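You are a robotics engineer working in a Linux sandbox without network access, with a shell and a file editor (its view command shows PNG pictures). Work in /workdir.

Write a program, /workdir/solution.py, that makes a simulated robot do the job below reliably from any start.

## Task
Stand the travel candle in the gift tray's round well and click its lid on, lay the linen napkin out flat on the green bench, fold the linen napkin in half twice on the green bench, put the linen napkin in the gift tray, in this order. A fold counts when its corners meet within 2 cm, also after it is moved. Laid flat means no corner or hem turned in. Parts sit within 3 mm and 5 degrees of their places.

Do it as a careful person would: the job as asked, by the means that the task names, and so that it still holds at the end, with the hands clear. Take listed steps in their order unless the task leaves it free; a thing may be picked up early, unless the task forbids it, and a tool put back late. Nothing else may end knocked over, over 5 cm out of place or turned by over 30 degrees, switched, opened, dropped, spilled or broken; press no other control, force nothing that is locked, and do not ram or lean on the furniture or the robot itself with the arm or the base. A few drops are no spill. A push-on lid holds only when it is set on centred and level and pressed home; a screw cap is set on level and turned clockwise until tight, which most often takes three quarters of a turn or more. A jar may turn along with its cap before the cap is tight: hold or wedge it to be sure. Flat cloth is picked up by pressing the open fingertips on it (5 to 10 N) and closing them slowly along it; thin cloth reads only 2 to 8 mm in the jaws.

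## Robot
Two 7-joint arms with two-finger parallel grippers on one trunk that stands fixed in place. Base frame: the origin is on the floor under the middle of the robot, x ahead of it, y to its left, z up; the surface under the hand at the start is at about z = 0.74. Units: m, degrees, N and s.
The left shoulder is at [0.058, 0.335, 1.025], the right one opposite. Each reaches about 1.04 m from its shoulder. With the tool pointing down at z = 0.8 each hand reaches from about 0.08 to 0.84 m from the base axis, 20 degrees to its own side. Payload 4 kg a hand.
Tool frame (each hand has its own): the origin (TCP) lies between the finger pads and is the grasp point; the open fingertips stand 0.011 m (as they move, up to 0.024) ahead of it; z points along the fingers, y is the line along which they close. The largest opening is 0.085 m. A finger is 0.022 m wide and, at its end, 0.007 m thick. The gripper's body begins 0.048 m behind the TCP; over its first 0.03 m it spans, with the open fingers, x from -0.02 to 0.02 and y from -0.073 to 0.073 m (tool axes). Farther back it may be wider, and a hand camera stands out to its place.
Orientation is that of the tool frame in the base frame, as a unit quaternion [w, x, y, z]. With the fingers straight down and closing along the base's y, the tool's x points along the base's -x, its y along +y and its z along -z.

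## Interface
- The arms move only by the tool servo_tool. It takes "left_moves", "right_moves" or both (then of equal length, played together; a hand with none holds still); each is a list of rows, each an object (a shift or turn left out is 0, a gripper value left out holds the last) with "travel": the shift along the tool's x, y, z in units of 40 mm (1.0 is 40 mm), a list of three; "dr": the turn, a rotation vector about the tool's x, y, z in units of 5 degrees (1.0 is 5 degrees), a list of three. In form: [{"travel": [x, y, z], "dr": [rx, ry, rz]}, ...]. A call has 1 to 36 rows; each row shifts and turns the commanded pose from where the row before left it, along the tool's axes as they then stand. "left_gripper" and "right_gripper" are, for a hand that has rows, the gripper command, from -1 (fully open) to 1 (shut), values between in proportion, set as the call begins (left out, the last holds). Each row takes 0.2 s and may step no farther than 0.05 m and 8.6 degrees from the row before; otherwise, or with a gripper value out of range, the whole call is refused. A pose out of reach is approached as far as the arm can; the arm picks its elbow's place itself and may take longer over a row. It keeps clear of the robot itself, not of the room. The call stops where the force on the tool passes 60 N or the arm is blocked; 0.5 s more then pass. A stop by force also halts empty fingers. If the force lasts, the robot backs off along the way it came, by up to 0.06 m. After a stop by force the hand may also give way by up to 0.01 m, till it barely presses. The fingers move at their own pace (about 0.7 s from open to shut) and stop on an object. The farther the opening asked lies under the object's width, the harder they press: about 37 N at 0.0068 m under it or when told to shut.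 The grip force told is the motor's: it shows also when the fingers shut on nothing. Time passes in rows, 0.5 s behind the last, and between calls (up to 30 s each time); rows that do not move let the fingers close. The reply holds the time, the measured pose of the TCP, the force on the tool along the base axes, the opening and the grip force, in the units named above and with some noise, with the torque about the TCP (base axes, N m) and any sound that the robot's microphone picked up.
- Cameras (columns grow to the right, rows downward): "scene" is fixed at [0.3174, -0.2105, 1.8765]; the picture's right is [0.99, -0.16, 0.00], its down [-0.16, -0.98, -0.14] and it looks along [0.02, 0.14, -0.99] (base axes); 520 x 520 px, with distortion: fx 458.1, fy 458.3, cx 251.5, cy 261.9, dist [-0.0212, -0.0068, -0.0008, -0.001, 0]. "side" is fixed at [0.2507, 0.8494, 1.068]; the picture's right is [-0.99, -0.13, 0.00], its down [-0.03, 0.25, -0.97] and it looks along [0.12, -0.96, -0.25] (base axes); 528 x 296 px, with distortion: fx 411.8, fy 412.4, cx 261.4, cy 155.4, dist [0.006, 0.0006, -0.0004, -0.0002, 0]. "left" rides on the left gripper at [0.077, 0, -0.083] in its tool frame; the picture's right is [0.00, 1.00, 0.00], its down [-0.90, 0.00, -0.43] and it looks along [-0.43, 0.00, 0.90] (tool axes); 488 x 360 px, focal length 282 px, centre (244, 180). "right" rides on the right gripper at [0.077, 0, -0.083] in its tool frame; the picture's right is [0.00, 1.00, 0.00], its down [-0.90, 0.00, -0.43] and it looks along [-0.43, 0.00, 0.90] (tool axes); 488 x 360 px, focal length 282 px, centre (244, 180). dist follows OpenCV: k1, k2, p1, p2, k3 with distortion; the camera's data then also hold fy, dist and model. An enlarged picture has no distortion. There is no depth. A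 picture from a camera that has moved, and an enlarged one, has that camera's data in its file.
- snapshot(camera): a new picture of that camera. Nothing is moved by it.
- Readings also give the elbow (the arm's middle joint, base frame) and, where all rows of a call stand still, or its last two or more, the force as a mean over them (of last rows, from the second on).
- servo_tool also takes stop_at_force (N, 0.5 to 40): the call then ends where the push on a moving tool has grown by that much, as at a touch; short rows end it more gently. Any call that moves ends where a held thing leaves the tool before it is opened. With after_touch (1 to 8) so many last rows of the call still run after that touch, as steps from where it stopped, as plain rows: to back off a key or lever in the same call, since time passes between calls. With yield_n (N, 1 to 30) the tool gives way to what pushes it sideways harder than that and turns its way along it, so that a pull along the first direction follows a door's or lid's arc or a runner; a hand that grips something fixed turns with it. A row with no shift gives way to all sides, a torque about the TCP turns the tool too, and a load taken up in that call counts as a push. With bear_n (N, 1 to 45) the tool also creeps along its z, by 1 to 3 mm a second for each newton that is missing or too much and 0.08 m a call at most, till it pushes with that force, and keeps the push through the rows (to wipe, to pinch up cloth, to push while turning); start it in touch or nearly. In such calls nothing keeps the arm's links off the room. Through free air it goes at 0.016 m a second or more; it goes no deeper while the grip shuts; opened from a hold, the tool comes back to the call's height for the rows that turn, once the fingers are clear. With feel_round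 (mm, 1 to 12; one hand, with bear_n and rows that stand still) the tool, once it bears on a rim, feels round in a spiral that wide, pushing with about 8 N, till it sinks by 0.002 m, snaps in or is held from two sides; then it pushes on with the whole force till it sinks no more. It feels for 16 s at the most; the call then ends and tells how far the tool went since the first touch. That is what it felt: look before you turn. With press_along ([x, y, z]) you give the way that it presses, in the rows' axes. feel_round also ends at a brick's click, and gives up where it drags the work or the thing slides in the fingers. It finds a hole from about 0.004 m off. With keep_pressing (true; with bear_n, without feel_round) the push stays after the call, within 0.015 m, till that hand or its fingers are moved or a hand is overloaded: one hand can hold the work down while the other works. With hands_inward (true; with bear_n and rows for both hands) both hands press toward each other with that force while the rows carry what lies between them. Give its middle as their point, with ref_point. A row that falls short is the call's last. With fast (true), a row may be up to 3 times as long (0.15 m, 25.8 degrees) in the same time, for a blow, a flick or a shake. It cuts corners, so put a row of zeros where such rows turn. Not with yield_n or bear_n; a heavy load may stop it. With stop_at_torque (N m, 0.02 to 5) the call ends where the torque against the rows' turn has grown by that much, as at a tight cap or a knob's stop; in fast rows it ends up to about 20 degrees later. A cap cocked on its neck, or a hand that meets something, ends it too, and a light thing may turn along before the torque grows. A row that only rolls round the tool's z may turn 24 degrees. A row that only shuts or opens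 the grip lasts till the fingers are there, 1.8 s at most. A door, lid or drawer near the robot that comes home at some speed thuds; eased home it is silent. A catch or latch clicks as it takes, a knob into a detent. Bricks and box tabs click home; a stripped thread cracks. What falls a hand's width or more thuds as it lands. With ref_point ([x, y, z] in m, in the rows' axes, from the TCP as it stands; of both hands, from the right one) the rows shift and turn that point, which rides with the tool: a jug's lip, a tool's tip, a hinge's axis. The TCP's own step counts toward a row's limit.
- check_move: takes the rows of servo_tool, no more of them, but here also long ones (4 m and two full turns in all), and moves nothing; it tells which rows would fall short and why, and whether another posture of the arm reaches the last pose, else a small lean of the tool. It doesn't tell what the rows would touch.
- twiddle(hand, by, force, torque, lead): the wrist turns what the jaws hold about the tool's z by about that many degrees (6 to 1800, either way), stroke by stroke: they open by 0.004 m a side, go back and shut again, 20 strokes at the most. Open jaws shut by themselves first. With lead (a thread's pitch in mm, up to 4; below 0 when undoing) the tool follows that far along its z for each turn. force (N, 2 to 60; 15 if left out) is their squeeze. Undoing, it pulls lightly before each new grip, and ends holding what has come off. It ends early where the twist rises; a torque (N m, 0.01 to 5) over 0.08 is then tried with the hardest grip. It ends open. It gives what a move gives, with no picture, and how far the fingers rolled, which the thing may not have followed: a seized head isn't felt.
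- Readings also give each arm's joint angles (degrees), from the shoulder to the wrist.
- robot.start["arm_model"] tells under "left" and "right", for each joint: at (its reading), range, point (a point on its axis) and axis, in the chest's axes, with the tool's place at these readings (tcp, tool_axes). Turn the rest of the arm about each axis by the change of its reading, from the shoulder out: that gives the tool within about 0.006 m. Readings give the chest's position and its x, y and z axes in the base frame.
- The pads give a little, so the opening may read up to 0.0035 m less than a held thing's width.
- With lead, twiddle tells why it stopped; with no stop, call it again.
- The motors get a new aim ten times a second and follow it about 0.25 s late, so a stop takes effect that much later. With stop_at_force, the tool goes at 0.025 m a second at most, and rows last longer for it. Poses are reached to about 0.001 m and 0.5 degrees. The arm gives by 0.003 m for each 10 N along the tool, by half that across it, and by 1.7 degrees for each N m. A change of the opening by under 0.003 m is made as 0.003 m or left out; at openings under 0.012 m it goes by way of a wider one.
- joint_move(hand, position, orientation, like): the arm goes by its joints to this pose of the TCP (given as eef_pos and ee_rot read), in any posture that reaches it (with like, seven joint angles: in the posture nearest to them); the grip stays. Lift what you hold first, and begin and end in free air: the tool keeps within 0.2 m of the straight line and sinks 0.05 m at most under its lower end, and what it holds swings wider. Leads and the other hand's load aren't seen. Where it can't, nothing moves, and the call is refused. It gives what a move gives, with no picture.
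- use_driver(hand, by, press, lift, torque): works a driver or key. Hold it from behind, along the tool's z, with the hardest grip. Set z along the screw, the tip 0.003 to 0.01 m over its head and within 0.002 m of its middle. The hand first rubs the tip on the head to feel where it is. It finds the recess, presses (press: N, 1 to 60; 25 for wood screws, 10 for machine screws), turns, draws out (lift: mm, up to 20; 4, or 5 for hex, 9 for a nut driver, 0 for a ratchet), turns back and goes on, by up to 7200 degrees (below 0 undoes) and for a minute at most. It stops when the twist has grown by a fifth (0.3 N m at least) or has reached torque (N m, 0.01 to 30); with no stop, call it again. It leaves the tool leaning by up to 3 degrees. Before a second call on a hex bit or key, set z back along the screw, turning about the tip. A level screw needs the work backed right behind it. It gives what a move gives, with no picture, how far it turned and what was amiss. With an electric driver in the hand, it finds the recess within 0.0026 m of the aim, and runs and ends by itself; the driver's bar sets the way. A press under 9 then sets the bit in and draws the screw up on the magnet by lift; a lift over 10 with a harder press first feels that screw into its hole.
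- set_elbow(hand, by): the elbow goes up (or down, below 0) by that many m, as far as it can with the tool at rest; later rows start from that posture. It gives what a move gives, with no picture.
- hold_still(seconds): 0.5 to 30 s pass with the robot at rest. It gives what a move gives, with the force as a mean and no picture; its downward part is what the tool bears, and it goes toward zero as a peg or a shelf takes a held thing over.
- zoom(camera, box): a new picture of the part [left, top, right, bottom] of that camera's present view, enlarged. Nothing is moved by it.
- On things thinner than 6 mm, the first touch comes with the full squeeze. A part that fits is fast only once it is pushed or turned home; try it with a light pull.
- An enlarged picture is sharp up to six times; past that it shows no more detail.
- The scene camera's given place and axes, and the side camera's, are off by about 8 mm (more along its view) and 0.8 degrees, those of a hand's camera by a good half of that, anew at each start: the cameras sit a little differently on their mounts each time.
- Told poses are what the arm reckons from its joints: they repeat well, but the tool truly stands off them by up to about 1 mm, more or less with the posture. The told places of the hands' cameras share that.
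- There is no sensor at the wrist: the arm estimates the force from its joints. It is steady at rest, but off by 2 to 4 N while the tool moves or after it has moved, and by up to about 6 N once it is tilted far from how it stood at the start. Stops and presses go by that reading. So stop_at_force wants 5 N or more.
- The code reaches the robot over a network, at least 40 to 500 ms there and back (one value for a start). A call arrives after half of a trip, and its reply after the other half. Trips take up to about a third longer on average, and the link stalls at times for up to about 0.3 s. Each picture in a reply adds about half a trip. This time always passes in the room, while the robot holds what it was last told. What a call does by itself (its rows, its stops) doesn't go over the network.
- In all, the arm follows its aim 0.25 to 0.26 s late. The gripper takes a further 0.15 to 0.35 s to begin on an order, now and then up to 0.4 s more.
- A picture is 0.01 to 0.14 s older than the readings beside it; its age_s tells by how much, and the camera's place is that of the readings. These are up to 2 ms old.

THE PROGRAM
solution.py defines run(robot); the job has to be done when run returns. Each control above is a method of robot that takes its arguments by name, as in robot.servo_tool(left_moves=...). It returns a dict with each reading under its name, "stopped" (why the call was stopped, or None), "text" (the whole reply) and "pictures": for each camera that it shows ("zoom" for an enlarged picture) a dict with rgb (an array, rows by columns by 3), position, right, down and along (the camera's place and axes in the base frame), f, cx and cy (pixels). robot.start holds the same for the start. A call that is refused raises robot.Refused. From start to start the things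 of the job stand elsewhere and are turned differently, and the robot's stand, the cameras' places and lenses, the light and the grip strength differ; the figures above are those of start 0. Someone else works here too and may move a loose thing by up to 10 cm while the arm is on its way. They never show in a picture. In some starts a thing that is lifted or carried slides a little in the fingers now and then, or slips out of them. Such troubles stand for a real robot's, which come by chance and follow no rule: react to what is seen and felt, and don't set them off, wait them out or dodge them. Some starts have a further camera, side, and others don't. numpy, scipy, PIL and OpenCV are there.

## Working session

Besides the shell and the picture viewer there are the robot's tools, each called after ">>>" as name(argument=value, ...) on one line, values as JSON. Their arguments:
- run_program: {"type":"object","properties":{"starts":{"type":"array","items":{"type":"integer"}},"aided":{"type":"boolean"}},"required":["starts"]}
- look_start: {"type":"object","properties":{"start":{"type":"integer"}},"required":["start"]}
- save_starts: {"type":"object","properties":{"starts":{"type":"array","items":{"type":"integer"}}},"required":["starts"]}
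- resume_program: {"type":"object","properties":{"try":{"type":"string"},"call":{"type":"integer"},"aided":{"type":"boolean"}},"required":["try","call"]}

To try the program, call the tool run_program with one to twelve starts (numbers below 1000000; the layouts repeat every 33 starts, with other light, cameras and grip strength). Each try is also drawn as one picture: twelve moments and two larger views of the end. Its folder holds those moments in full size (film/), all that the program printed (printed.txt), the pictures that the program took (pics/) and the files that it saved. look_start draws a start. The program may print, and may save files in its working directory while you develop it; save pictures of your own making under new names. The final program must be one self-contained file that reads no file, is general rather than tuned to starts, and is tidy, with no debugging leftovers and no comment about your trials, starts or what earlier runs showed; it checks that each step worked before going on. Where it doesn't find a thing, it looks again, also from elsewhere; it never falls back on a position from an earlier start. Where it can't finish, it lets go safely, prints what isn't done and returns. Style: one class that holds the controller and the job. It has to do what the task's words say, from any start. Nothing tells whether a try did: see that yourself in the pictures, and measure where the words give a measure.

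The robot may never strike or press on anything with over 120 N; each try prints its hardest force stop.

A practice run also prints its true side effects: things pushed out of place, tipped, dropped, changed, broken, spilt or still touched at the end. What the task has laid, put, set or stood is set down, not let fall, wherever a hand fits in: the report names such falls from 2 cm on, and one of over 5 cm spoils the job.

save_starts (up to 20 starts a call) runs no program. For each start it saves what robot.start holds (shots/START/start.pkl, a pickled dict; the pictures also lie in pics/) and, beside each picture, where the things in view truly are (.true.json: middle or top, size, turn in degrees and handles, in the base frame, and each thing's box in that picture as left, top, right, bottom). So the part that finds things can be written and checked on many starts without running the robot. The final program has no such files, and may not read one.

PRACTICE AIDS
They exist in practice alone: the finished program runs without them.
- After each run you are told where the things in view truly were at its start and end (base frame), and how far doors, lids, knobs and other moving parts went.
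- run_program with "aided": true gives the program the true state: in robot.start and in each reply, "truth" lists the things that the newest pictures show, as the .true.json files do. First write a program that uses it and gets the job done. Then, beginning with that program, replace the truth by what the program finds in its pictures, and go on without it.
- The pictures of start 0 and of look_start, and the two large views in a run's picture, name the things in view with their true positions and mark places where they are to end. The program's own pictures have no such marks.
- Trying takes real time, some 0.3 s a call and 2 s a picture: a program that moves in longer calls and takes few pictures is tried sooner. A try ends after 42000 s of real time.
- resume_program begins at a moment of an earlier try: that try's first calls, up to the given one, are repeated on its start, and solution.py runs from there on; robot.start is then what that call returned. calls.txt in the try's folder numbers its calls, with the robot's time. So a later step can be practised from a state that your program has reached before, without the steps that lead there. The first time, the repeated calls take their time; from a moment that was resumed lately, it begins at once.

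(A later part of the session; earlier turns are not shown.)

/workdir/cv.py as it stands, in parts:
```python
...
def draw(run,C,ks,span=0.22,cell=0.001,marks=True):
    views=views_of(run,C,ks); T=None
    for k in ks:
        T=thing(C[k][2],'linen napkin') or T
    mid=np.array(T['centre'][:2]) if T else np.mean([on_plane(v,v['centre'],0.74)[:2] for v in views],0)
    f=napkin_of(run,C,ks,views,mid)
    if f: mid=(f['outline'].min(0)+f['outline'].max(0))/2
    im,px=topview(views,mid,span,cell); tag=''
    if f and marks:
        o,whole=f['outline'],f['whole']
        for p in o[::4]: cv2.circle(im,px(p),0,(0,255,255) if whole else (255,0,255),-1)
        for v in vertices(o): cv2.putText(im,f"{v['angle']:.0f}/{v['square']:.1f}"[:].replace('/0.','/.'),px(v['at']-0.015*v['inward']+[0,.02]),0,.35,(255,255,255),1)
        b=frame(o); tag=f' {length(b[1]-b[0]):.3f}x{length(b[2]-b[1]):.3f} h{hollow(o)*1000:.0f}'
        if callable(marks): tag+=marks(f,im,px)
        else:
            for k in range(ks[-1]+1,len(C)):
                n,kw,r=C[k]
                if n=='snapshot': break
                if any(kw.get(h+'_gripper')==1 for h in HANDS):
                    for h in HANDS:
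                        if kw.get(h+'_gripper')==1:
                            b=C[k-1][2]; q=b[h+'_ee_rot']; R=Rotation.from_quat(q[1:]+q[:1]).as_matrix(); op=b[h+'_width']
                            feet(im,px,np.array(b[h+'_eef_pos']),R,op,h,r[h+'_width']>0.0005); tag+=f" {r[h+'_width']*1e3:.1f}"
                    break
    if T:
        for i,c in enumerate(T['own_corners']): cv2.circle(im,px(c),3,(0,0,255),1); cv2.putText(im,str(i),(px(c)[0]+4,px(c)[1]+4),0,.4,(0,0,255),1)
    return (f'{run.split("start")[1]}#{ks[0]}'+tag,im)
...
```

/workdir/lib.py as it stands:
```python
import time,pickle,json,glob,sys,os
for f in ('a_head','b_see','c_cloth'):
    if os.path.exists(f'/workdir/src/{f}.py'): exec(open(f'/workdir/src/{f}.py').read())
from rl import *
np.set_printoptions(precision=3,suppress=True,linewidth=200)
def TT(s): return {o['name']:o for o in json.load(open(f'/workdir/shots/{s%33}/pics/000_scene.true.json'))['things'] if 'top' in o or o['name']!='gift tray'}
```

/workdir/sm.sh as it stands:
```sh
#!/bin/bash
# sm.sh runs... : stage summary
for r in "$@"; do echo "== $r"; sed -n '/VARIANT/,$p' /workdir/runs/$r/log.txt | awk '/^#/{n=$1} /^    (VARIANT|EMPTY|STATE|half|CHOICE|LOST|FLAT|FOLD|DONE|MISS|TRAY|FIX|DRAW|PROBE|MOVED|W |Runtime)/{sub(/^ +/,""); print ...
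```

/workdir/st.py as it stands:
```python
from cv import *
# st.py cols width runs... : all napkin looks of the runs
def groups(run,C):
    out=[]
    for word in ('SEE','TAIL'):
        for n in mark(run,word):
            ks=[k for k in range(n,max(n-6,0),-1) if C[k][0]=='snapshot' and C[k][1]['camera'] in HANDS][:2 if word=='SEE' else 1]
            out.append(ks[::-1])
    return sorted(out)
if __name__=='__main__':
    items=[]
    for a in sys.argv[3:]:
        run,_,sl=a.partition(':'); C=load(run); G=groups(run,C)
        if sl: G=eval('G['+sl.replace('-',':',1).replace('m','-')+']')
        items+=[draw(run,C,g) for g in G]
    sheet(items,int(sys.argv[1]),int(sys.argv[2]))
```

>>> run_program(starts=[0,1,3,4,5,7,9,10,24,13,19,27], aided=true)

```text
start 0: the program ran to its end; ended at 804 s after 351 calls; force stops 0; side effects: none; picture: runs/012_start0/film.png
truly, at the start (base frame, m): travel candle middle [0.363, 0.326, 0.76], turned 180.0 degrees; travel candle lid middle [0.359, 0.156, 0.746], turned 144.0 degrees; linen napkin middle [0.574, 0.155, 0.767], its own corners [[0.489, 0.206, 0.744], [0.516, 0.095, 0.741], [0.524, 0.097, 0.741], [0.669, 0.235, 0.741]], 20% lying open; green bench top [0.594, -0.1, 0.74], turned -90.0 degrees; gift tray top [0.482, -0.435, 0.745], turned -90.0 degrees
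truly, at the end (base frame, m): travel candle middle [0.338, -0.437, 0.768], turned 179.0 degrees; travel candle lid middle [0.338, -0.437, 0.784], turned 95.0 degrees; linen napkin middle [0.536, -0.014, 0.746], its own corners [[0.627, 0.033, 0.741], [0.605, 0.037, 0.746], [0.606, 0.075, 0.741], [0.617, 0.072, 0.741]], 25% lying open; green bench top [0.594, -0.1, 0.74], turned -90.0 degrees; gift tray top [0.482, -0.436, 0.745], turned -90.0 degrees; gift tray middle [0.449, -0.436, 0.752], turned -90.0 degrees

start 1: the program ran to its end; ended at 852 s after 393 calls; force stops 0; side effects: none; picture: runs/012_start1/film.png
truly, at the start (base frame, m): travel candle middle [0.522, 0.379, 0.76], turned 34.0 degrees; travel candle lid middle [0.527, 0.218, 0.746], turned 74.0 degrees; linen napkin middle [0.778, 0.262, 0.762], its own corners [[0.669, 0.28, 0.746], [0.752, 0.202, 0.741], [0.735, 0.193, 0.748], [0.864, 0.356, 0.741]], 24% lying open; green bench top [0.794, 0.0, 0.74], turned -90.0 degrees; gift tray top [0.682, -0.335, 0.745], turned -90.0 degrees; gift tray middle [0.649, -0.335, 0.752], turned -90.0 degrees
truly, at the end (base frame, m): travel candle middle [0.539, -0.334, 0.768], turned 30.0 degrees; travel candle lid middle [0.539, -0.334, 0.784], turned 73.0 degrees; linen napkin middle [0.683, -0.32, 0.748], its own corners [[0.61, -0.243, 0.749], [0.605, -0.244, 0.749], [0.596, -0.246, 0.746], [0.606, -0.236, 0.755]], 26% lying open; green bench top [0.794, 0.0, 0.74], turned -90.0 degrees; gift tray top [0.682, -0.335, 0.745], turned -90.0 degrees; gift tray middle [0.649, -0.335, 0.752], turned -90.0 degrees

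start 3: the program ran to its end; ended at 839 s after 399 calls; force stops 0; side effects: none; picture: runs/012_start3/film.png
truly, at the start (base frame, m): travel candle middle [0.489, 0.129, 0.76], turned 151.0 degrees; travel candle lid middle [0.388, 0.188, 0.746], turned -138.0 degrees; linen napkin middle [0.648, 0.233, 0.764], its own corners [[0.562, 0.265, 0.746], [0.607, 0.162, 0.741], [0.609, 0.166, 0.773], [0.731, 0.337, 0.741]], 21% lying open; green bench top [0.644, -0.05, 0.74], turned -90.0 degrees; gift tray top [0.532, -0.385, 0.745], turned -90.0 degrees; gift tray middle [0.499, -0.385, 0.752], turned -90.0 degrees
truly, at the end (base frame, m): travel candle middle [0.388, -0.384, 0.768], turned 99.0 degrees; travel candle lid middle [0.388, -0.384, 0.784], turned 169.0 degrees; linen napkin middle [0.531, -0.378, 0.749], its own corners [[0.457, -0.291, 0.753], [0.488, -0.291, 0.748], [0.451, -0.3, 0.746], [0.452, -0.297, 0.754]], 26% lying open; green bench top [0.644, -0.05, 0.74], turned -90.0 degrees; gift tray top [0.532, -0.385, 0.745], turned -90.0 degrees; gift tray middle [0.499, -0.385, 0.752], turned -90.0 degrees

start 4: the program ran to its end; ended at 829 s after 381 calls; force stops 0; side effects: none; picture: runs/012_start4/film.png
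truly, at the start (base frame, m): travel candle middle [0.446, 0.29, 0.76], turned 139.0 degrees; travel candle lid middle [0.265, 0.137, 0.746], turned 127.0 degrees; linen napkin middle [0.51, 0.181, 0.761], its own corners [[0.397, 0.195, 0.741], [0.469, 0.098, 0.741], [0.484, 0.106, 0.747], [0.611, 0.279, 0.741]], 27% lying open; green bench top [0.544, -0.1, 0.74], turned -90.0 degrees; gift tray top [0.432, -0.435, 0.745], turned -90.0 degrees
truly, at the end (base frame, m): travel candle middle [0.289, -0.436, 0.768], turned 125.0 degrees; travel candle lid middle [0.289, -0.436, 0.784], turned 77.0 degrees; linen napkin middle [0.442, -0.396, 0.753], its own corners [[0.5, -0.27, 0.742], [0.494, -0.263, 0.741], [0.348, -0.348, 0.746], [0.362, -0.363, 0.755]], 31% lying open; green bench top [0.544, -0.1, 0.74], turned -90.0 degrees; gift tray top [0.432, -0.435, 0.745], turned -90.0 degrees; gift tray middle [0.399, -0.435, 0.752], turned -90.0 degrees

start 5: the program ran to its end; ended at 791 s after 369 calls; force stops 0; side effects: none; picture: runs/012_start5/film.png
truly, at the start (base frame, m): travel candle middle [0.568, 0.113, 0.76], turned 24.0 degrees; travel candle lid middle [0.422, 0.201, 0.746], turned -15.0 degrees; linen napkin middle [0.697, 0.3, 0.762], its own corners [[0.602, 0.315, 0.753], [0.67, 0.239, 0.741], [0.683, 0.21, 0.792], [0.754, 0.43, 0.746]], 23% lying open; green bench top [0.694, 0.0, 0.74], turned -90.0 degrees; gift tray top [0.582, -0.335, 0.745], turned -90.0 degrees; gift tray middle [0.549, -0.335, 0.752], turned -90.0 degrees
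truly, at the end (base frame, m): travel candle middle [0.438, -0.336, 0.768], turned -22.0 degrees; travel candle lid middle [0.438, -0.336, 0.784], turned -65.0 degrees; linen napkin middle [0.524, -0.007, 0.746], its own corners [[0.567, 0.103, 0.741], [0.597, 0.085, 0.741], [0.595, 0.064, 0.741], [0.571, 0.049, 0.74]], 27% lying open; green bench top [0.694, 0.0, 0.74], turned -90.0 degrees; gift tray top [0.582, -0.335, 0.745], turned -90.0 degrees; gift tray middle [0.549, -0.335, 0.752], turned -90.0 degrees

start 7: the program ran to its end; ended at 831 s after 315 calls; force stops 0; side effects: none; picture: runs/012_start7/film.png
truly, at the start (base frame, m): travel candle middle [0.534, 0.303, 0.76], turned -44.0 degrees; travel candle lid middle [0.562, 0.196, 0.746], turned 165.0 degrees; linen napkin middle [0.726, 0.33, 0.759], its own corners [[0.629, 0.375, 0.741], [0.655, 0.278, 0.741], [0.677, 0.245, 0.743], [0.867, 0.348, 0.741]], 25% lying open; green bench top [0.744, 0.05, 0.74], turned -90.0 degrees; gift tray top [0.632, -0.285, 0.745], turned -90.0 degrees; gift tray middle [0.599, -0.285, 0.752], turned -90.0 degrees
truly, at the end (base frame, m): travel candle middle [0.489, -0.284, 0.768], turned -43.0 degrees; travel candle lid middle [0.489, -0.284, 0.784], turned 166.0 degrees; linen napkin middle [0.74, -0.022, 0.747], its own corners [[0.563, 0.077, 0.741], [0.799, 0.148, 0.742], [0.786, -0.035, 0.755], [0.639, -0.103, 0.742]], 54% lying open; green bench top [0.744, 0.05, 0.74], turned -90.0 degrees; gift tray top [0.632, -0.285, 0.745], turned -90.0 degrees; gift tray middle [0.599, -0.285, 0.752], turned -90.0 degrees
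Traceback (most recent call last):
  File "solution.py", line 1268, in run
    _run(r)
    ~~~~^^^
  File "solution.py", line 1143, in run
    outline = job.spread_napkin()
  File "solution.py", line 1016, in spread_napkin
    raise RuntimeError('the napkin does not come to lie flat')
RuntimeError: the napkin does not come to lie flat

start 9: the program ran to its end; ended at 870 s after 376 calls; force stops 0; side effects: none; picture: runs/012_start9/film.png
truly, at the start (base frame, m): travel candle middle [0.423, 0.282, 0.76], turned 26.0 degrees; travel candle lid middle [0.418, 0.165, 0.746], turned -78.0 degrees; linen napkin middle [0.646, 0.195, 0.762], its own corners [[0.527, 0.219, 0.742], [0.612, 0.134, 0.741], [0.644, 0.094, 0.741], [0.755, 0.31, 0.741]], 27% lying open; green bench top [0.644, -0.05, 0.74], turned -90.0 degrees; gift tray top [0.532, -0.385, 0.745], turned -90.0 degrees; gift tray middle [0.499, -0.385, 0.752], turned -90.0 degrees
truly, at the end (base frame, m): travel candle middle [0.388, -0.384, 0.768], turned 31.0 degrees; travel candle lid middle [0.388, -0.384, 0.784], turned -127.0 degrees; linen napkin middle [0.526, -0.374, 0.749], its own corners [[0.433, -0.317, 0.746], [0.455, -0.289, 0.747], [0.453, -0.289, 0.746], [0.457, -0.291, 0.746]], 26% lying open; green bench top [0.644, -0.05, 0.74], turned -90.0 degrees; gift tray top [0.532, -0.385, 0.745], turned -90.0 degrees; gift tray middle [0.499, -0.385, 0.752], turned -90.0 degrees

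start 10: the program ran to its end; ended at 865 s after 343 calls; force stops 0; side effects: none; picture: runs/012_start10/film.png
truly, at the start (base frame, m): travel candle middle [0.526, 0.217, 0.76], turned 51.0 degrees; travel candle lid middle [0.473, -0.074, 0.746], turned 43.0 degrees; linen napkin middle [0.704, 0.079, 0.765], its own corners [[0.615, 0.118, 0.763], [0.635, 0.014, 0.741], [0.651, 0.006, 0.741], [0.826, 0.136, 0.741]], 21% lying open; green bench top [0.694, -0.2, 0.74], turned -90.0 degrees; gift tray top [0.582, -0.535, 0.745], turned -90.0 degrees; gift tray middle [0.549, -0.535, 0.752], turned -90.0 degrees
truly, at the end (base frame, m): travel candle middle [0.438, -0.536, 0.768], turned 51.0 degrees; travel candle lid middle [0.438, -0.536, 0.784], turned -7.0 degrees; linen napkin middle [0.72, 0.023, 0.749], its own corners [[0.564, 0.031, 0.741], [0.551, 0.043, 0.747], [0.759, 0.011, 0.74], [0.739, 0.008, 0.741]], 36% lying open; green bench top [0.694, -0.2, 0.74], turned -90.0 degrees; gift tray top [0.582, -0.535, 0.745], turned -90.0 degrees
Traceback (most recent call last):
  File "solution.py", line 1268, in run
    _run(r)
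    ~~~~^^^
  File "solution.py", line 1143, in run
    outline = job.spread_napkin()
  File "solution.py", line 1016, in spread_napkin
    raise RuntimeError('the napkin does not come to lie flat')
RuntimeError: the napkin does not come to lie flat

start 24: the program ran to its end; ended at 817 s after 305 calls; force stops 0; side effects: none; picture: runs/012_start24/film.png
truly, at the start (base frame, m): travel candle middle [0.432, 0.262, 0.76], turned -105.0 degrees; travel candle lid middle [0.532, 0.031, 0.746], turned -14.0 degrees; linen napkin middle [0.639, 0.254, 0.764], its own corners [[0.529, 0.258, 0.741], [0.622, 0.187, 0.741], [0.62, 0.196, 0.783], [0.672, 0.385, 0.741]], 23% lying open; green bench top [0.694, 0.0, 0.74], turned -90.0 degrees; gift tray top [0.582, -0.335, 0.745], turned -90.0 degrees; gift tray middle [0.549, -0.335, 0.752], turned -90.0 degrees
truly, at the end (base frame, m): travel candle middle [0.439, -0.336, 0.768], turned -104.0 degrees; travel candle lid middle [0.439, -0.336, 0.784], turned -72.0 degrees; linen napkin middle [0.665, 0.056, 0.747], its own corners [[0.699, 0.033, 0.741], [0.754, -0.091, 0.743], [0.505, -0.072, 0.741], [0.575, 0.16, 0.775]], 63% lying open; green bench top [0.694, 0.0, 0.74], turned -90.0 degrees; gift tray top [0.582, -0.335, 0.745], turned -90.0 degrees; gift tray middle [0.549, -0.335, 0.752], turned -90.0 degrees
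Traceback (most recent call last):
  File "solution.py", line 1268, in run
    _run(r)
    ~~~~^^^
  File "solution.py", line 1143, in run
    outline = job.spread_napkin()
  File "solution.py", line 1016, in spread_napkin
    raise RuntimeError('the napkin does not come to lie flat')
RuntimeError: the napkin does not come to lie flat

start 13: the program ran to its end; ended at 846 s after 363 calls; force stops 0; side effects: none; picture: runs/012_start13/film.png
truly, at the start (base frame, m): travel candle middle [0.332, -0.015, 0.76], turned -84.0 degrees; travel candle lid middle [0.39, 0.228, 0.746], turned -68.0 degrees; linen napkin middle [0.552, 0.179, 0.763], its own corners [[0.451, 0.208, 0.75], [0.503, 0.11, 0.741], [0.517, 0.117, 0.741], [0.659, 0.268, 0.741]], 21% lying open; green bench top [0.594, -0.1, 0.74], turned -90.0 degrees; gift tray top [0.482, -0.435, 0.745], turned -90.0 degrees; gift tray middle [0.449, -0.435, 0.752], turned -90.0 degrees
truly, at the end (base frame, m): travel candle middle [0.339, -0.434, 0.768], turned -134.0 degrees; travel candle lid middle [0.339, -0.434, 0.784], turned -125.0 degrees; linen napkin middle [0.674, -0.01, 0.749], its own corners [[0.487, -0.078, 0.741], [0.659, 0.11, 0.752], [0.667, 0.033, 0.741], [0.688, -0.061, 0.741]], 40% lying open; green bench top [0.594, -0.1, 0.74], turned -90.0 degrees; gift tray top [0.482, -0.435, 0.745], turned -90.0 degrees; gift tray middle [0.449, -0.435, 0.752], turned -90.0 degrees
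Traceback (most recent call last):
  File "solution.py", line 1268, in run
    _run(r)
    ~~~~^^^
  File "solution.py", line 1143, in run
    outline = job.spread_napkin()
  File "solution.py", line 1016, in spread_napkin
    raise RuntimeError('the napkin does not come to lie flat')
RuntimeError: the napkin does not come to lie flat

start 19: the program ran to its end; ended at 813 s after 369 calls; force stops 0; side effects: none; picture: runs/012_start19/film.png
truly, at the start (base frame, m): travel candle middle [0.488, -0.024, 0.76], turned 49.0 degrees; travel candle lid middle [0.428, 0.208, 0.746], turned 19.0 degrees; linen napkin middle [0.657, 0.157, 0.766], its own corners [[0.552, 0.185, 0.741], [0.63, 0.091, 0.741], [0.631, 0.096, 0.78], [0.747, 0.278, 0.741]], 27% lying open; green bench top [0.694, -0.1, 0.74], turned -90.0 degrees; gift tray top [0.582, -0.435, 0.745], turned -90.0 degrees; gift tray middle [0.549, -0.435, 0.752], turned -90.0 degrees
truly, at the end (base frame, m): travel candle middle [0.439, -0.435, 0.768], turned 2.0 degrees; travel candle lid middle [0.439, -0.435, 0.784], turned -35.0 degrees; linen napkin middle [0.715, 0.05, 0.747], its own corners [[0.68, -0.118, 0.741], [0.635, -0.015, 0.741], [0.629, 0.155, 0.741], [0.635, 0.193, 0.741]], 41% lying open; green bench top [0.694, -0.1, 0.74], turned -90.0 degrees; gift tray top [0.582, -0.435, 0.745], turned -90.0 degrees
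Traceback (most recent call last):
  File "solution.py", line 1268, in run
    _run(r)
    ~~~~^^^
  File "solution.py", line 1143, in run
    outline = job.spread_napkin()
  File "solution.py", line 1016, in spread_napkin
    raise RuntimeError('the napkin does not come to lie flat')
RuntimeError: the napkin does not come to lie flat

start 27: the program ran to its end; ended at 842 s after 337 calls; force stops 0; side effects: none; picture: runs/012_start27/film.png
truly, at the start (base frame, m): travel candle middle [0.376, 0.345, 0.76], turned -57.0 degrees; travel candle lid middle [0.385, 0.047, 0.746], turned -100.0 degrees; linen napkin middle [0.595, 0.286, 0.761], its own corners [[0.486, 0.283, 0.741], [0.572, 0.216, 0.741], [0.586, 0.202, 0.747], [0.645, 0.425, 0.741]], 25% lying open; green bench top [0.644, -0.05, 0.74], turned -90.0 degrees; gift tray top [0.532, -0.385, 0.745], turned -90.0 degrees; gift tray middle [0.499, -0.385, 0.752], turned -90.0 degrees
truly, at the end (base frame, m): travel candle middle [0.389, -0.385, 0.768], turned -56.0 degrees; travel candle lid middle [0.389, -0.385, 0.784], turned -150.0 degrees; linen napkin middle [0.46, 0.003, 0.741], its own corners [[0.612, 0.169, 0.741], [0.613, -0.159, 0.741], [0.347, -0.168, 0.742], [0.344, 0.165, 0.746]], 83% lying open; green bench top [0.644, -0.05, 0.74], turned -90.0 degrees; gift tray top [0.533, -0.385, 0.745], turned -90.0 degrees; gift tray middle [0.5, -0.385, 0.752], turned -90.0 degrees
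Traceback (most recent call last):
  File "solution.py", line 1268, in run
    _run(r)
    ~~~~^^^
  File "solution.py", line 1143, in run
    outline = job.spread_napkin()
  File "solution.py", line 1016, in spread_napkin
    raise RuntimeError('the napkin does not come to lie flat')
RuntimeError: the napkin does not come to lie flat
```

```bash
cd /workdir; ./sm.sh $(for s in 0 1 3 4 5 7 9 10 24 13 19 27; do echo 012_start$s; done)
```

```text
== 012_start0
 VARIANT 0.03.004 10.045; #100.140.211.063.2; C 0; W.004.002; half.072; #119.238.296.072.49; C -1; W.002.003; LOST; #142.153.384.086.37; C 0; W.002.002; half.092; #161.253.286.058.55; C 0; W.002.002; half.123; #179.327.331.074.86; C -1; W.002.002; half.153; #201.293.334.026.84; C 1; W.002.002; half.157; #223.331.337.013.99; DRAW -1; #235.336.337.008.99; FLAT.336 (([0.332,.468,.33 ,.333,.47 ,.331]),.99,.746); W.002.002; #255 FOLD1 [0.167,.337].009 (([0.006,.336,.336,.334,.334,.004]),.51,.757); W.003.002; #277 FOLD2 [0.169,.193].036 (([0.004,.033,.029,.036,.032,.008]),.26,.765); W scoop.006; MOVED [0.167,.177].023 (([0.012,.047,.041,.044,.04 ,.011]),.25,.788); W scoop.002; MISS [0.166,.176].021 (([0.023,.047,.04 ,.038,.037,.011]),.25,.788); DONE (([0.023,.047,.04 ,.038,.037,.011]),.25,.788); 
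== 012_start1
 VARIANT 0.045.004 10.033; #110.170.218.060.24; C 0; W.001.004; half.139; #134.266.272.137.41; C 0; W.004.002; half.139; #153.297.298.046.68; C 0; W.003.002; half.116; #171.296.334.066.79; C -1; W.002.002; half.160; #193.274.341.010.8; C 1; W.002.002; half.160; #214.274.342.008.84; C -1; W.002.002; half.159; #237.335.346.043.93; C 1; W.002.002; half.132; #259.326.339.020.95; DRAW -1; #271.342.343.020.99; DRAW 1; #283.338.341.012.99; FLAT.339 (([0.326,.47 ,.335,.335,.473,.337]),.99,.747); W.004.002; #303 FOLD1 [0.166,.339].009 (([0.327,.334,.021,.008,.325,.331]),.51,.763); W.003.002; #325 FOLD2 [0.173,.174].016 (([0.004,.013,.014,.009,.011,.01 ]),.26,.762); W scoop.004; MOVED [0.176,.179].024 (([0.013,.028,.017,.024,.011,.034]),.26,.766); W scoop.003; DONE (([0.005,.015,.01 ,.01 ,.01 ,.017]),.26,.771); 
== 012_start3
 VARIANT 0.03.006 14.033; #81.157.212.081.21; C 0; W.002.005; half.080; #100.232.250.074.35; C 0; W.002.003; half.118; #119.267.326.062.62; C 0; W.002.002; half.077; #137.299.302.053.7; C 1; W.002.003; half.141; #159.332.334.038.91; DRAW -1; #171.336.339.019.99; DRAW 1; #183.336.339.019 1.0; C 0; W.002.002; half.152; #202.305.338.019.9; DRAW -1; #212.305.338.016.9; DRAW 1; #224.306.339.018.91; C 0; W.002.002; half.150; #243.302.338.007.89; C -1; W.002.002; half.158; #265.335.339.016.99; DRAW 1; #277.339.340.017 1.0; DRAW -1; #289.339.339.018 1.0; FLAT.339 (([0.32 ,.473,.321,.319,.437,.328]), 1.0,.754); W.002.004; #309 FOLD1 [0.171,.338].007 (([0.008,.335,.319,.328,.312,.026]),.51,.753); W.003.003; #331 FOLD2 [0.167,.171].009 (([0.003,.013,.017,.01 ,.015,.017]),.24,.762); W scoop.003; MOVED [0.170,.173].008 (([0.017,.008,.005,.02 ,.014,.01 ]),.26,.761); W scoop.004; DONE (([0.031,.013,.008,.038,.037,.009]),.26,.775); 
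== 012_start4
 VARIANT 0.045.006 7.045; #100.159.234.046.27; C 0; W.003.004; half.141; #123.237.277.117.41; C 0; W.003.002; half.110; #142.24.284.049.51; C 0; W.003.002; half.083; #161.247.288.044.59; C 0; W.003.002; half.124; #179.26.29.064.56; C 0; W.002.003; half.114; #198.285.296.053.65; C -1; W.002.003; half.126; #220.285.331.036.77; C 1; W.002.002; half.156; #242.336.336.022.96; DRAW -1; #254.336.338.011.99; DRAW 1; #266.337.338.012 1.0; FLAT.338 (([0.334,.465,.327,.332,.466,.323]), 1.0,.748); W.002.002; #286 FOLD1 [0.170,.337].010 (([0.337,.332,.006,.006,.331,.325]),.51,.757); W.003.004; #308 FOLD2 [0.169,.172].011 (([0.005,.018,.005,.014,.007,.016]),.26,.759); W scoop.011; MOVED [0.169,.204].046 (([0.005,.076,.069,.073,.066,.021]),.26,.788); W scoop.003; DONE (([0.009,.171,.167,.169,.166,.022]),.31,.777); 
== 012_start5
 VARIANT 0.03.002 10.045; #90.170.211.046.23; C 0; W.002.004; half.126; #113.245.294.133.43; C 0; W.003.002; half.103; #132.265.289.045.63; C 0; W.002.002; half.094; #150.279.281.052.59; C 0; W.002.002; half.125; #169.281.300.049.62; C 0; W.007.002; half.105; #187.288.294.063.66; C -1; W.003.002; half.137; #212.312.331.075.79; C 1; W.004.004; half.159; #234.335.338.034.91; DRAW -1; #246.338.344.014 1.0; DRAW 1; #258.339.340.007 1.0; FLAT.339 (([0.334,.469,.334,.333,.471,.329]), 1.0,.75); W.002.002; #278 FOLD1 [0.167,.339].009 (([0.007,.335,.333,.336,.335,.012]),.51,.755); W.003.004; #300 FOLD2 [0.174,.189].030 (([0.007,.029,.05 ,.022,.045,.027]),.27,.771); W scoop.002; MISS [0.169,.194].031 (([0.009,.03 ,.049,.021,.043,.026]),.27,.774); W scoop.002; MISS [0.174,.204].036 (([0.035,.048,.054,.021,.044,.028]),.27,.775); DONE (([0.035,.048,.054,.021,.044,.028]),.27,.775); 
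== 012_start7
 VARIANT 0.045.004 14.045; #115.156.243.055.25; C 0; W.004.001; half.119; #134.310.319.052.75; C 0; W.003.002; half.124; #152.291.313.052.69; C 0; W.004.003; half.133; #170.272.278.052.59; C 0; W.008.003; half.108; #188.272.276.043.59; C -1; W.003.002; half.126; #214.284.293.054.65; C 0; W.008.002; half.104; #233.283.293.045.63; C -1; W.003.002; half.126; #256.282.298.050.66; C 0; W.002.003; half.106; #274.271.304.034.67; C -1; W.003.002; LOST; #296.241.291.096.45; C 0; W.002.003; half.086; #315.251.284.054.54; 
== 012_start9
 VARIANT 0.03.004 7.033; #99.168.271.072.27; C 0; W.002.001; half.100; #122.236.266.115.37; C 0; W.003.002; half.104; #141.239.328.041.58; C -1; W.001.002; half.124; #160.280.294.028.67; DRAW -1; #171.282.294.030.68; DRAW 1; #183.292.304.037.71; C 0; W.002.003; half.116; #202.303.336.072.85; C 0; W.002.002; half.150; #220.306.337.018.88; DRAW -1; #230.306.336.008.9; DRAW 1; #242.305.340.010.91; C -1; W.002.002; half.157; #265.334.339.019.97; FLAT.337 (([0.329,.468,.326,.331,.463,.331]),.97,.759); W.002.004; #285 FOLD1 [0.169,.337].009 (([0.025,.335,.333,.318,.317,.002]),.51,.755); W.003.005; #307 FOLD2 [0.171,.173].016 (([0.013,.009,.027,.008,.027,.024]),.25,.768); W scoop.006; MOVED [0.169,.173].012 (([0.007,.007,.037,.001,.037,.036]),.25,.758); W scoop.003; DONE (([0.036,.034,.035,.002,.003,.004]),.26,.769); 
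== 012_start10
 VARIANT 0.045.002 10.033; #100.135.219.071.21; C 0; W.002.002; half.099; #119.271.288.059.57; C 0; W.004.002; half.095; #137.274.300.062.61; C 0; W.003.002; half.139; #155.287.296.072.6; C 0; W.003.002; half.096; #174.275.302.068.62; C -1; W.004.003; half.151; #196.312.333.042.81; C 1; W.002.002; half.157; #218.328.336.059.89; C -1; W.004.002; half.160; #244.335.336.015.97; FLAT.336 (([0.33 ,.471,.331,.328,.457,.322]),.97,.752); W.002.002; #264 FOLD1 [0.168,.339].013 (([0.012,.34 ,.329,.329,.318,.011]),.51,.753); W.002.002; W.002; W.002; W.002; #315 FOLD2 [0.193,.213].045 (([0.088,.091,.003,.013,.085,.088]),.3,.773); #318.193.214.046.3; C 0; W.003.002; half.105; LOST; #342.174.275.075.36; 
== 012_start24
 VARIANT 0.045.005 10.04; #112.161.232.053.23; C 0; W.002.008; half.117; #131.272.277.078.51; C 0; W.002.002; half.134; #149.270.335.048.7; C 0; W.002.011; half.118; #167.270.301.022.68; C 0; W.002.002; half.128; #185.278.285.029.63; C 0; W.002.003; half.116; #203.265.283.024.62; C 0; W.002.003; half.137; #221.292.297.031.71; DRAW -1; #231.289.301.026.72; DRAW 1; #243.293.300.028.73; C 0; W.002.004; half.123; #262.288.324.061.73; C -1; W.007.002; half.178; LOST; #285.212.440.120.56; C 0; W.003.002; half.087; #304.289.304.089.63; 
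== 012_start13
 VARIANT 1.03.0 10.04; #79.159.225.073.21; C 0; W.003.009; half.093; #98.259.307.038.6; C -1; W.002.002; half.122; #117.304.332.042.78; C -1; W.004.002; half.155; #139.330.335.013.94; FLAT.332 (([0.315,.46 ,.329,.327,.457,.326]),.94,.755); W.002.002; #159 FOLD1 [0.180,.341].013 (([0.036,.326,.333,.334,.341,.007]),.52,.757); PROBE 20.046 7 1.006; PROBE 35.046 7 1.087; PROBE 3.046 7 1.003; PROBE 25.07 7 1.087; PROBE 25.046 25 1.004; PROBE 8.046 7 0.004; PROBE 25.046 7 0.007; #223 FOLD1b [0.21,.315].059 (([0.052,.176,.188,.212,.224,.012]),.43,.771); W.002.008; W.003; #255 FOLD2 [0.209,.221].092 (([0.152,.116,.064,.038,.202,.163]),.3,.778); #258.209.220.089.3; C 0; W.002.002; half.094; #276.225.332.065.54; C 1; W.002.002; half.153; #298.334.337.012.97; FLAT.336 (([0.327,.468,.328,.329,.459,.327]),.97,.748); W.002.002; #318 FOLD1 [0.169,.341].012 (([0.009,.339,.326,.331,.319,.013]),.5,.76); W.003.002; #340 FOLD2 [0.197,.220].053 (([0.082,.084,.033,.02 ,.114,.114]),.3,.774); #343.196.219.051.3; C 0; W.002.003; half.096; #362.243.276.114.4; 
== 012_start19
 VARIANT 2.045.0 10.045; #79.174.238.057.27; C 0; W.002.001; LOST; #101.141.382.054.37; C 0; W.002.002; half.168; #125.242.314.145.45; C 0; W.003.002; half.103; #144.284.302.054.69; C 0; EMPTY; #153.283.303.054.69; C 0; W.002.002; half.111; #171.270.332.042.68; C -1; W.002.002; half.153; #193.338.340.016.98; FLAT.339 (([0.326,.468,.338,.32 ,.46 ,.328]),.98,.751); W.002.002; #213 FOLD1 [0.167,.337].020 (([0.025,.333,.331,.326,.324,.004]),.49,.767); PROBE 3.046 7 1.002; PROBE 25.07 7 1.085; PROBE 25.046 25 1.006; PROBE 8.046 7 0.002; PROBE 25.046 7 0.003; PROBE 20.046 7 1.003; PROBE 35.046 7 1.088; #277 FOLD1b [0.206,.300].067 (([0.055,.151,.163,.192,.203,.012]),.4,.777); W.002.004; W.002; W.003; #319 FOLD2 [0.195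,.228].062 (([0.02 ,.188,.182,.202,.195,.019]),.29,.779); #322.194.228.061.29; C 0; W.002.002; half.098; #345.197.271.082.36; C 0; W.002.002; half.086; #367.193.325.081.41; 
== 012_start27
 VARIANT 3.045.0 10.033; #113.173.238.054.25; C 0; W.002.010; half.099; #132.269.289.048.57; C -1; W.004.002; half.119; #152.267.302.034.63; C 0; W.003.002; half.098; #171.295.305.069.67; C 0; W.003.002; half.132; #189.286.287.048.62; C 0; W.003.002; half.106; #207.260.282.038.59; C 0; W.003.003; half.134; #225.273.297.066.61; C 0; W.002.002; half.105; #243.268.289.043.62; C 0; W.008.002; half.127; #261.278.284.045.63; C 0; W.004.002; half.107; #279.270.277.066.59; C 0; W.004.002; half.098; #297.283.324.084.71; C 0; W.002.002; half.149; #315.3.337.021.86; C -1; W.002.002; half.156; #337.274.342.011.83; 
```

```bash
cd /workdir; ls -l --time-style=full-iso runs/012_start*/log.txt runs/012_start0/solution.py | cut -c30-; python st.py 6 330 012_start27 012_start7 012_start24
```

```text
8 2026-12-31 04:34:59.849331783 +0000 runs/012_start0/log.txt
4 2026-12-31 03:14:58.915751875 +0000 runs/012_start0/solution.py
8 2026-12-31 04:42:59.365310249 +0000 runs/012_start1/log.txt
8 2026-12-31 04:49:30.457292685 +0000 runs/012_start10/log.txt
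1 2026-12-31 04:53:38.693281537 +0000 runs/012_start13/log.txt
7 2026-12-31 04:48:22.529295736 +0000 runs/012_start19/log.txt
6 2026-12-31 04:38:18.993322840 +0000 runs/012_start24/log.txt
1 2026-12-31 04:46:29.353300818 +0000 runs/012_start27/log.txt
4 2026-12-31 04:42:11.953312378 +0000 runs/012_start3/log.txt
1 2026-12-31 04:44:14.665306867 +0000 runs/012_start4/log.txt
9 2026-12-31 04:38:10.509323221 +0000 runs/012_start5/log.txt
9 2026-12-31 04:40:25.181317173 +0000 runs/012_start7/log.txt
5 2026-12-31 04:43:04.313310027 +0000 runs/012_start9/log.txtTraceback (most recent call last):
  File "/workdir/st.py", line 15, in <module>
    items+=[draw(run,C,g) for g in G]
            ~~~~^^^^^^^^^
  File "/workdir/cv.py", line 55, in draw
    b=C[k-1][2]; q=b[h+'_ee_rot']; R=Rotation.from_quat(q[1:]+q[:1]).as_matrix(); op=b[h+'_width']
                   ~^^^^^^^^^^^^^
KeyError: 'left_ee_rot'
```

View /workdir/v/m.png

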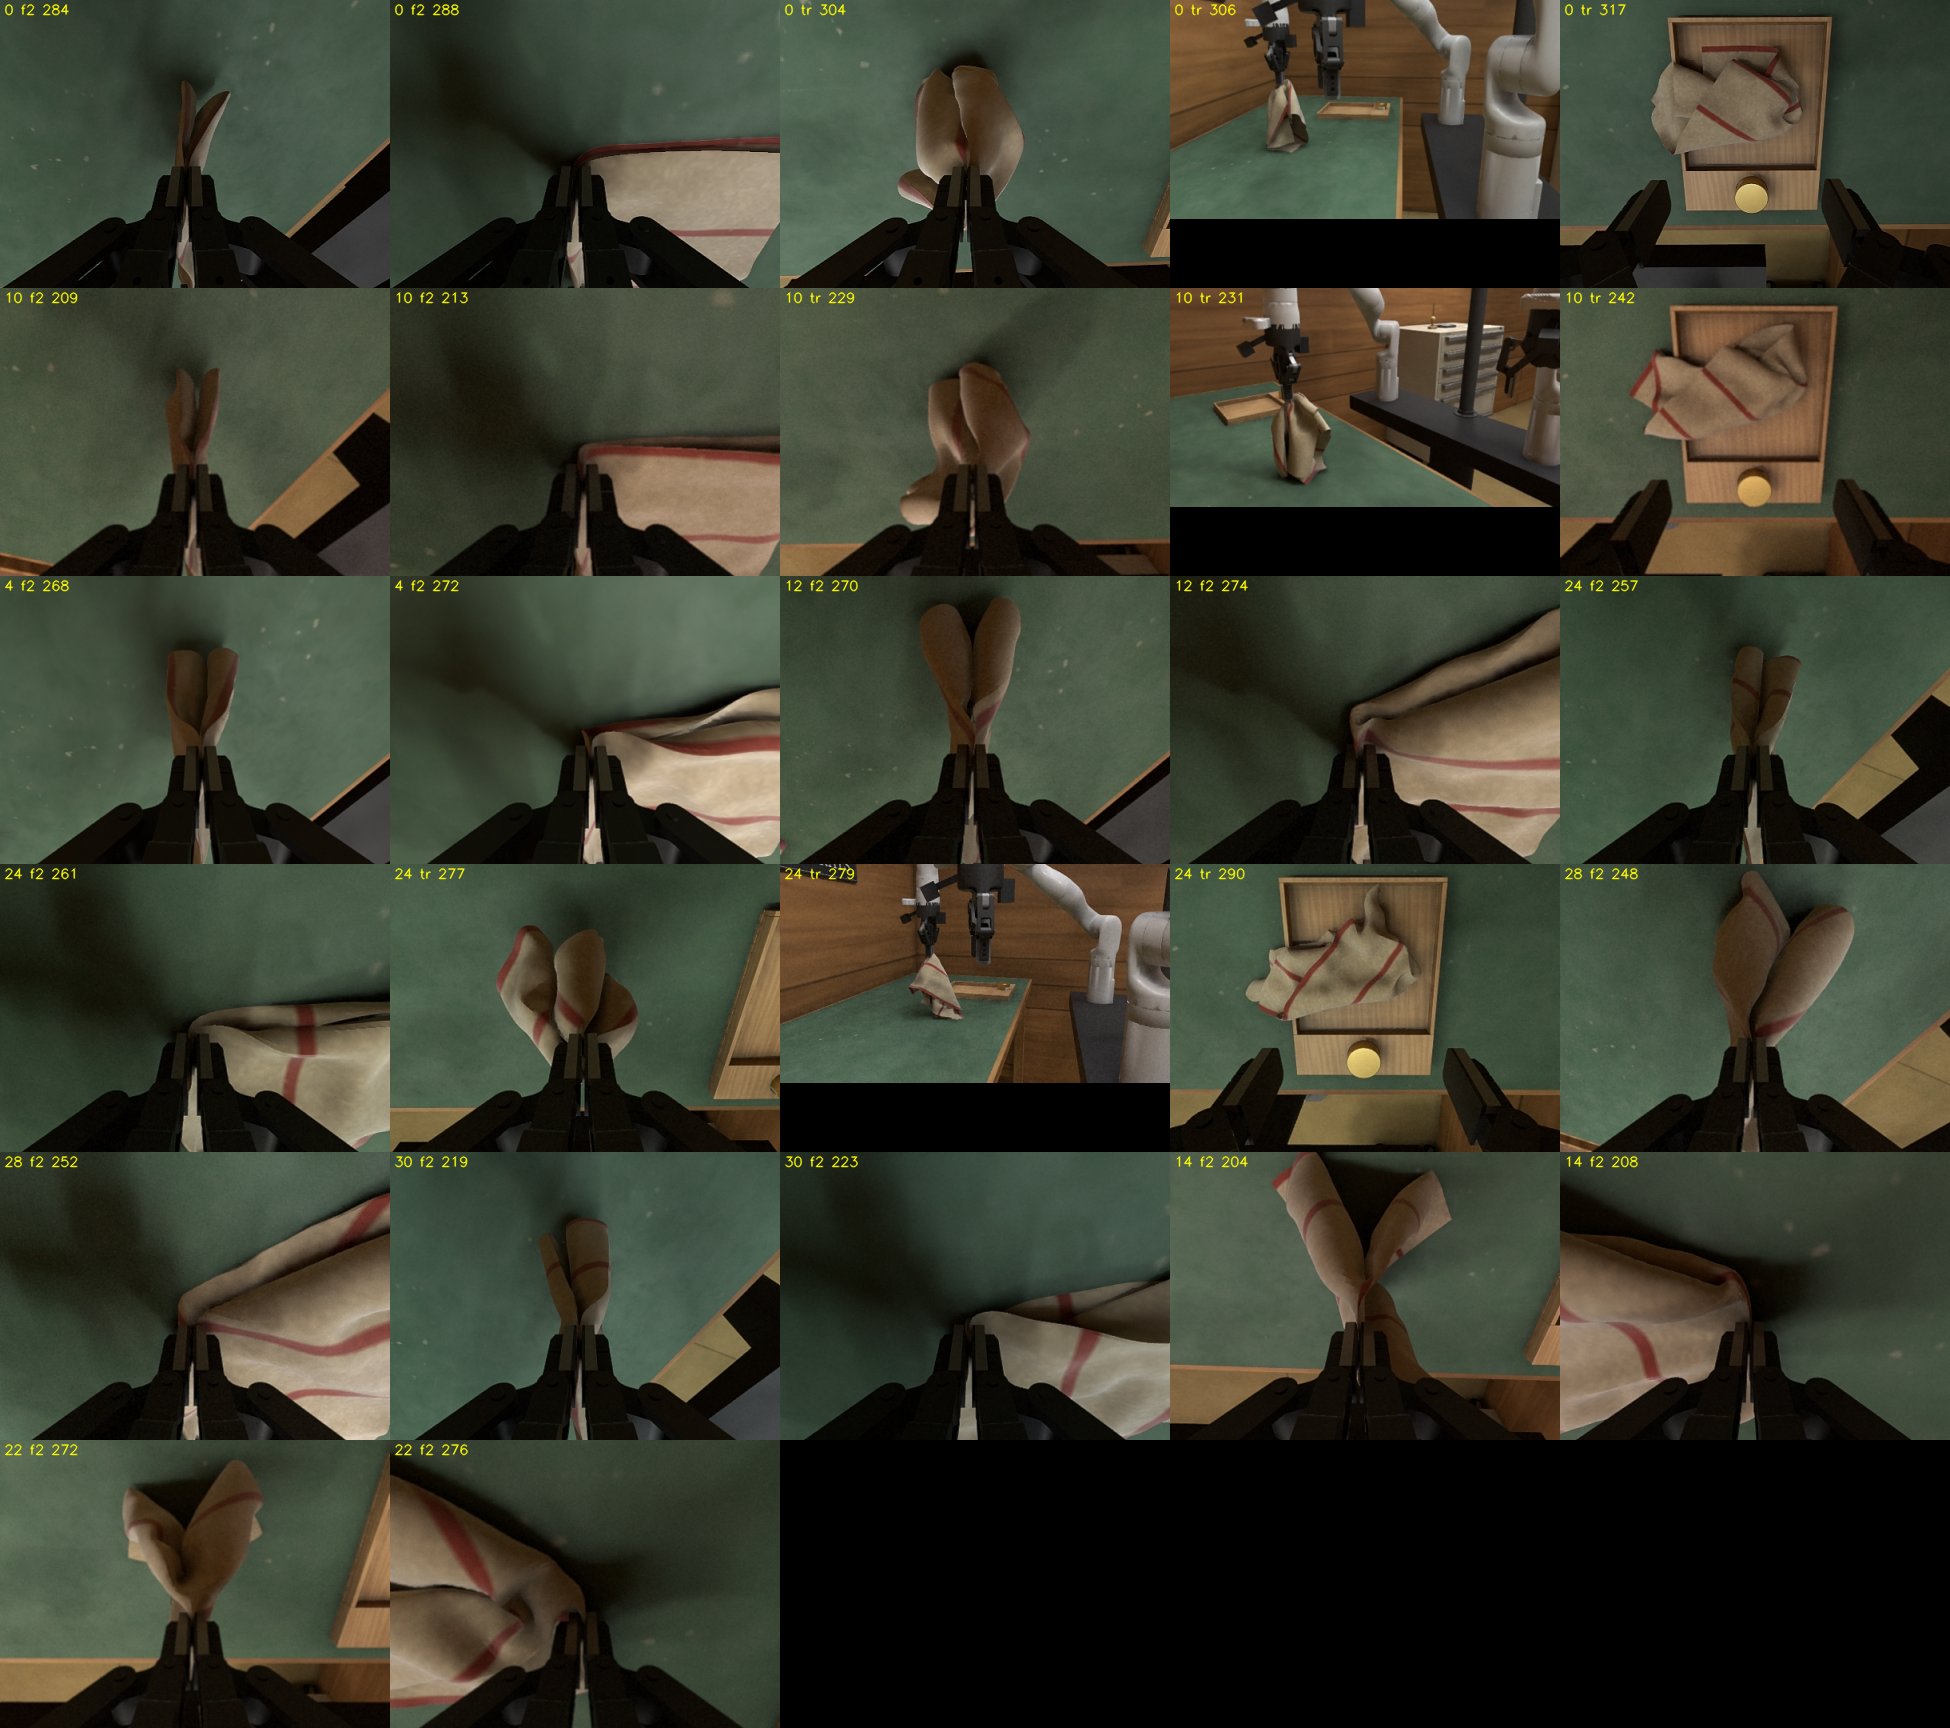

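```bash
cd /workdir; sed -i "s/if any(kw.get(h+'_gripper')==1 for h in HANDS):/if 'bear_n' in kw and any(kw.get(h+'_gripper')==1 for h in HANDS):/" cv.py; python st.py 6 330 012_start27 012_start7 012_start24 && echo ok
```

```text
ok
```

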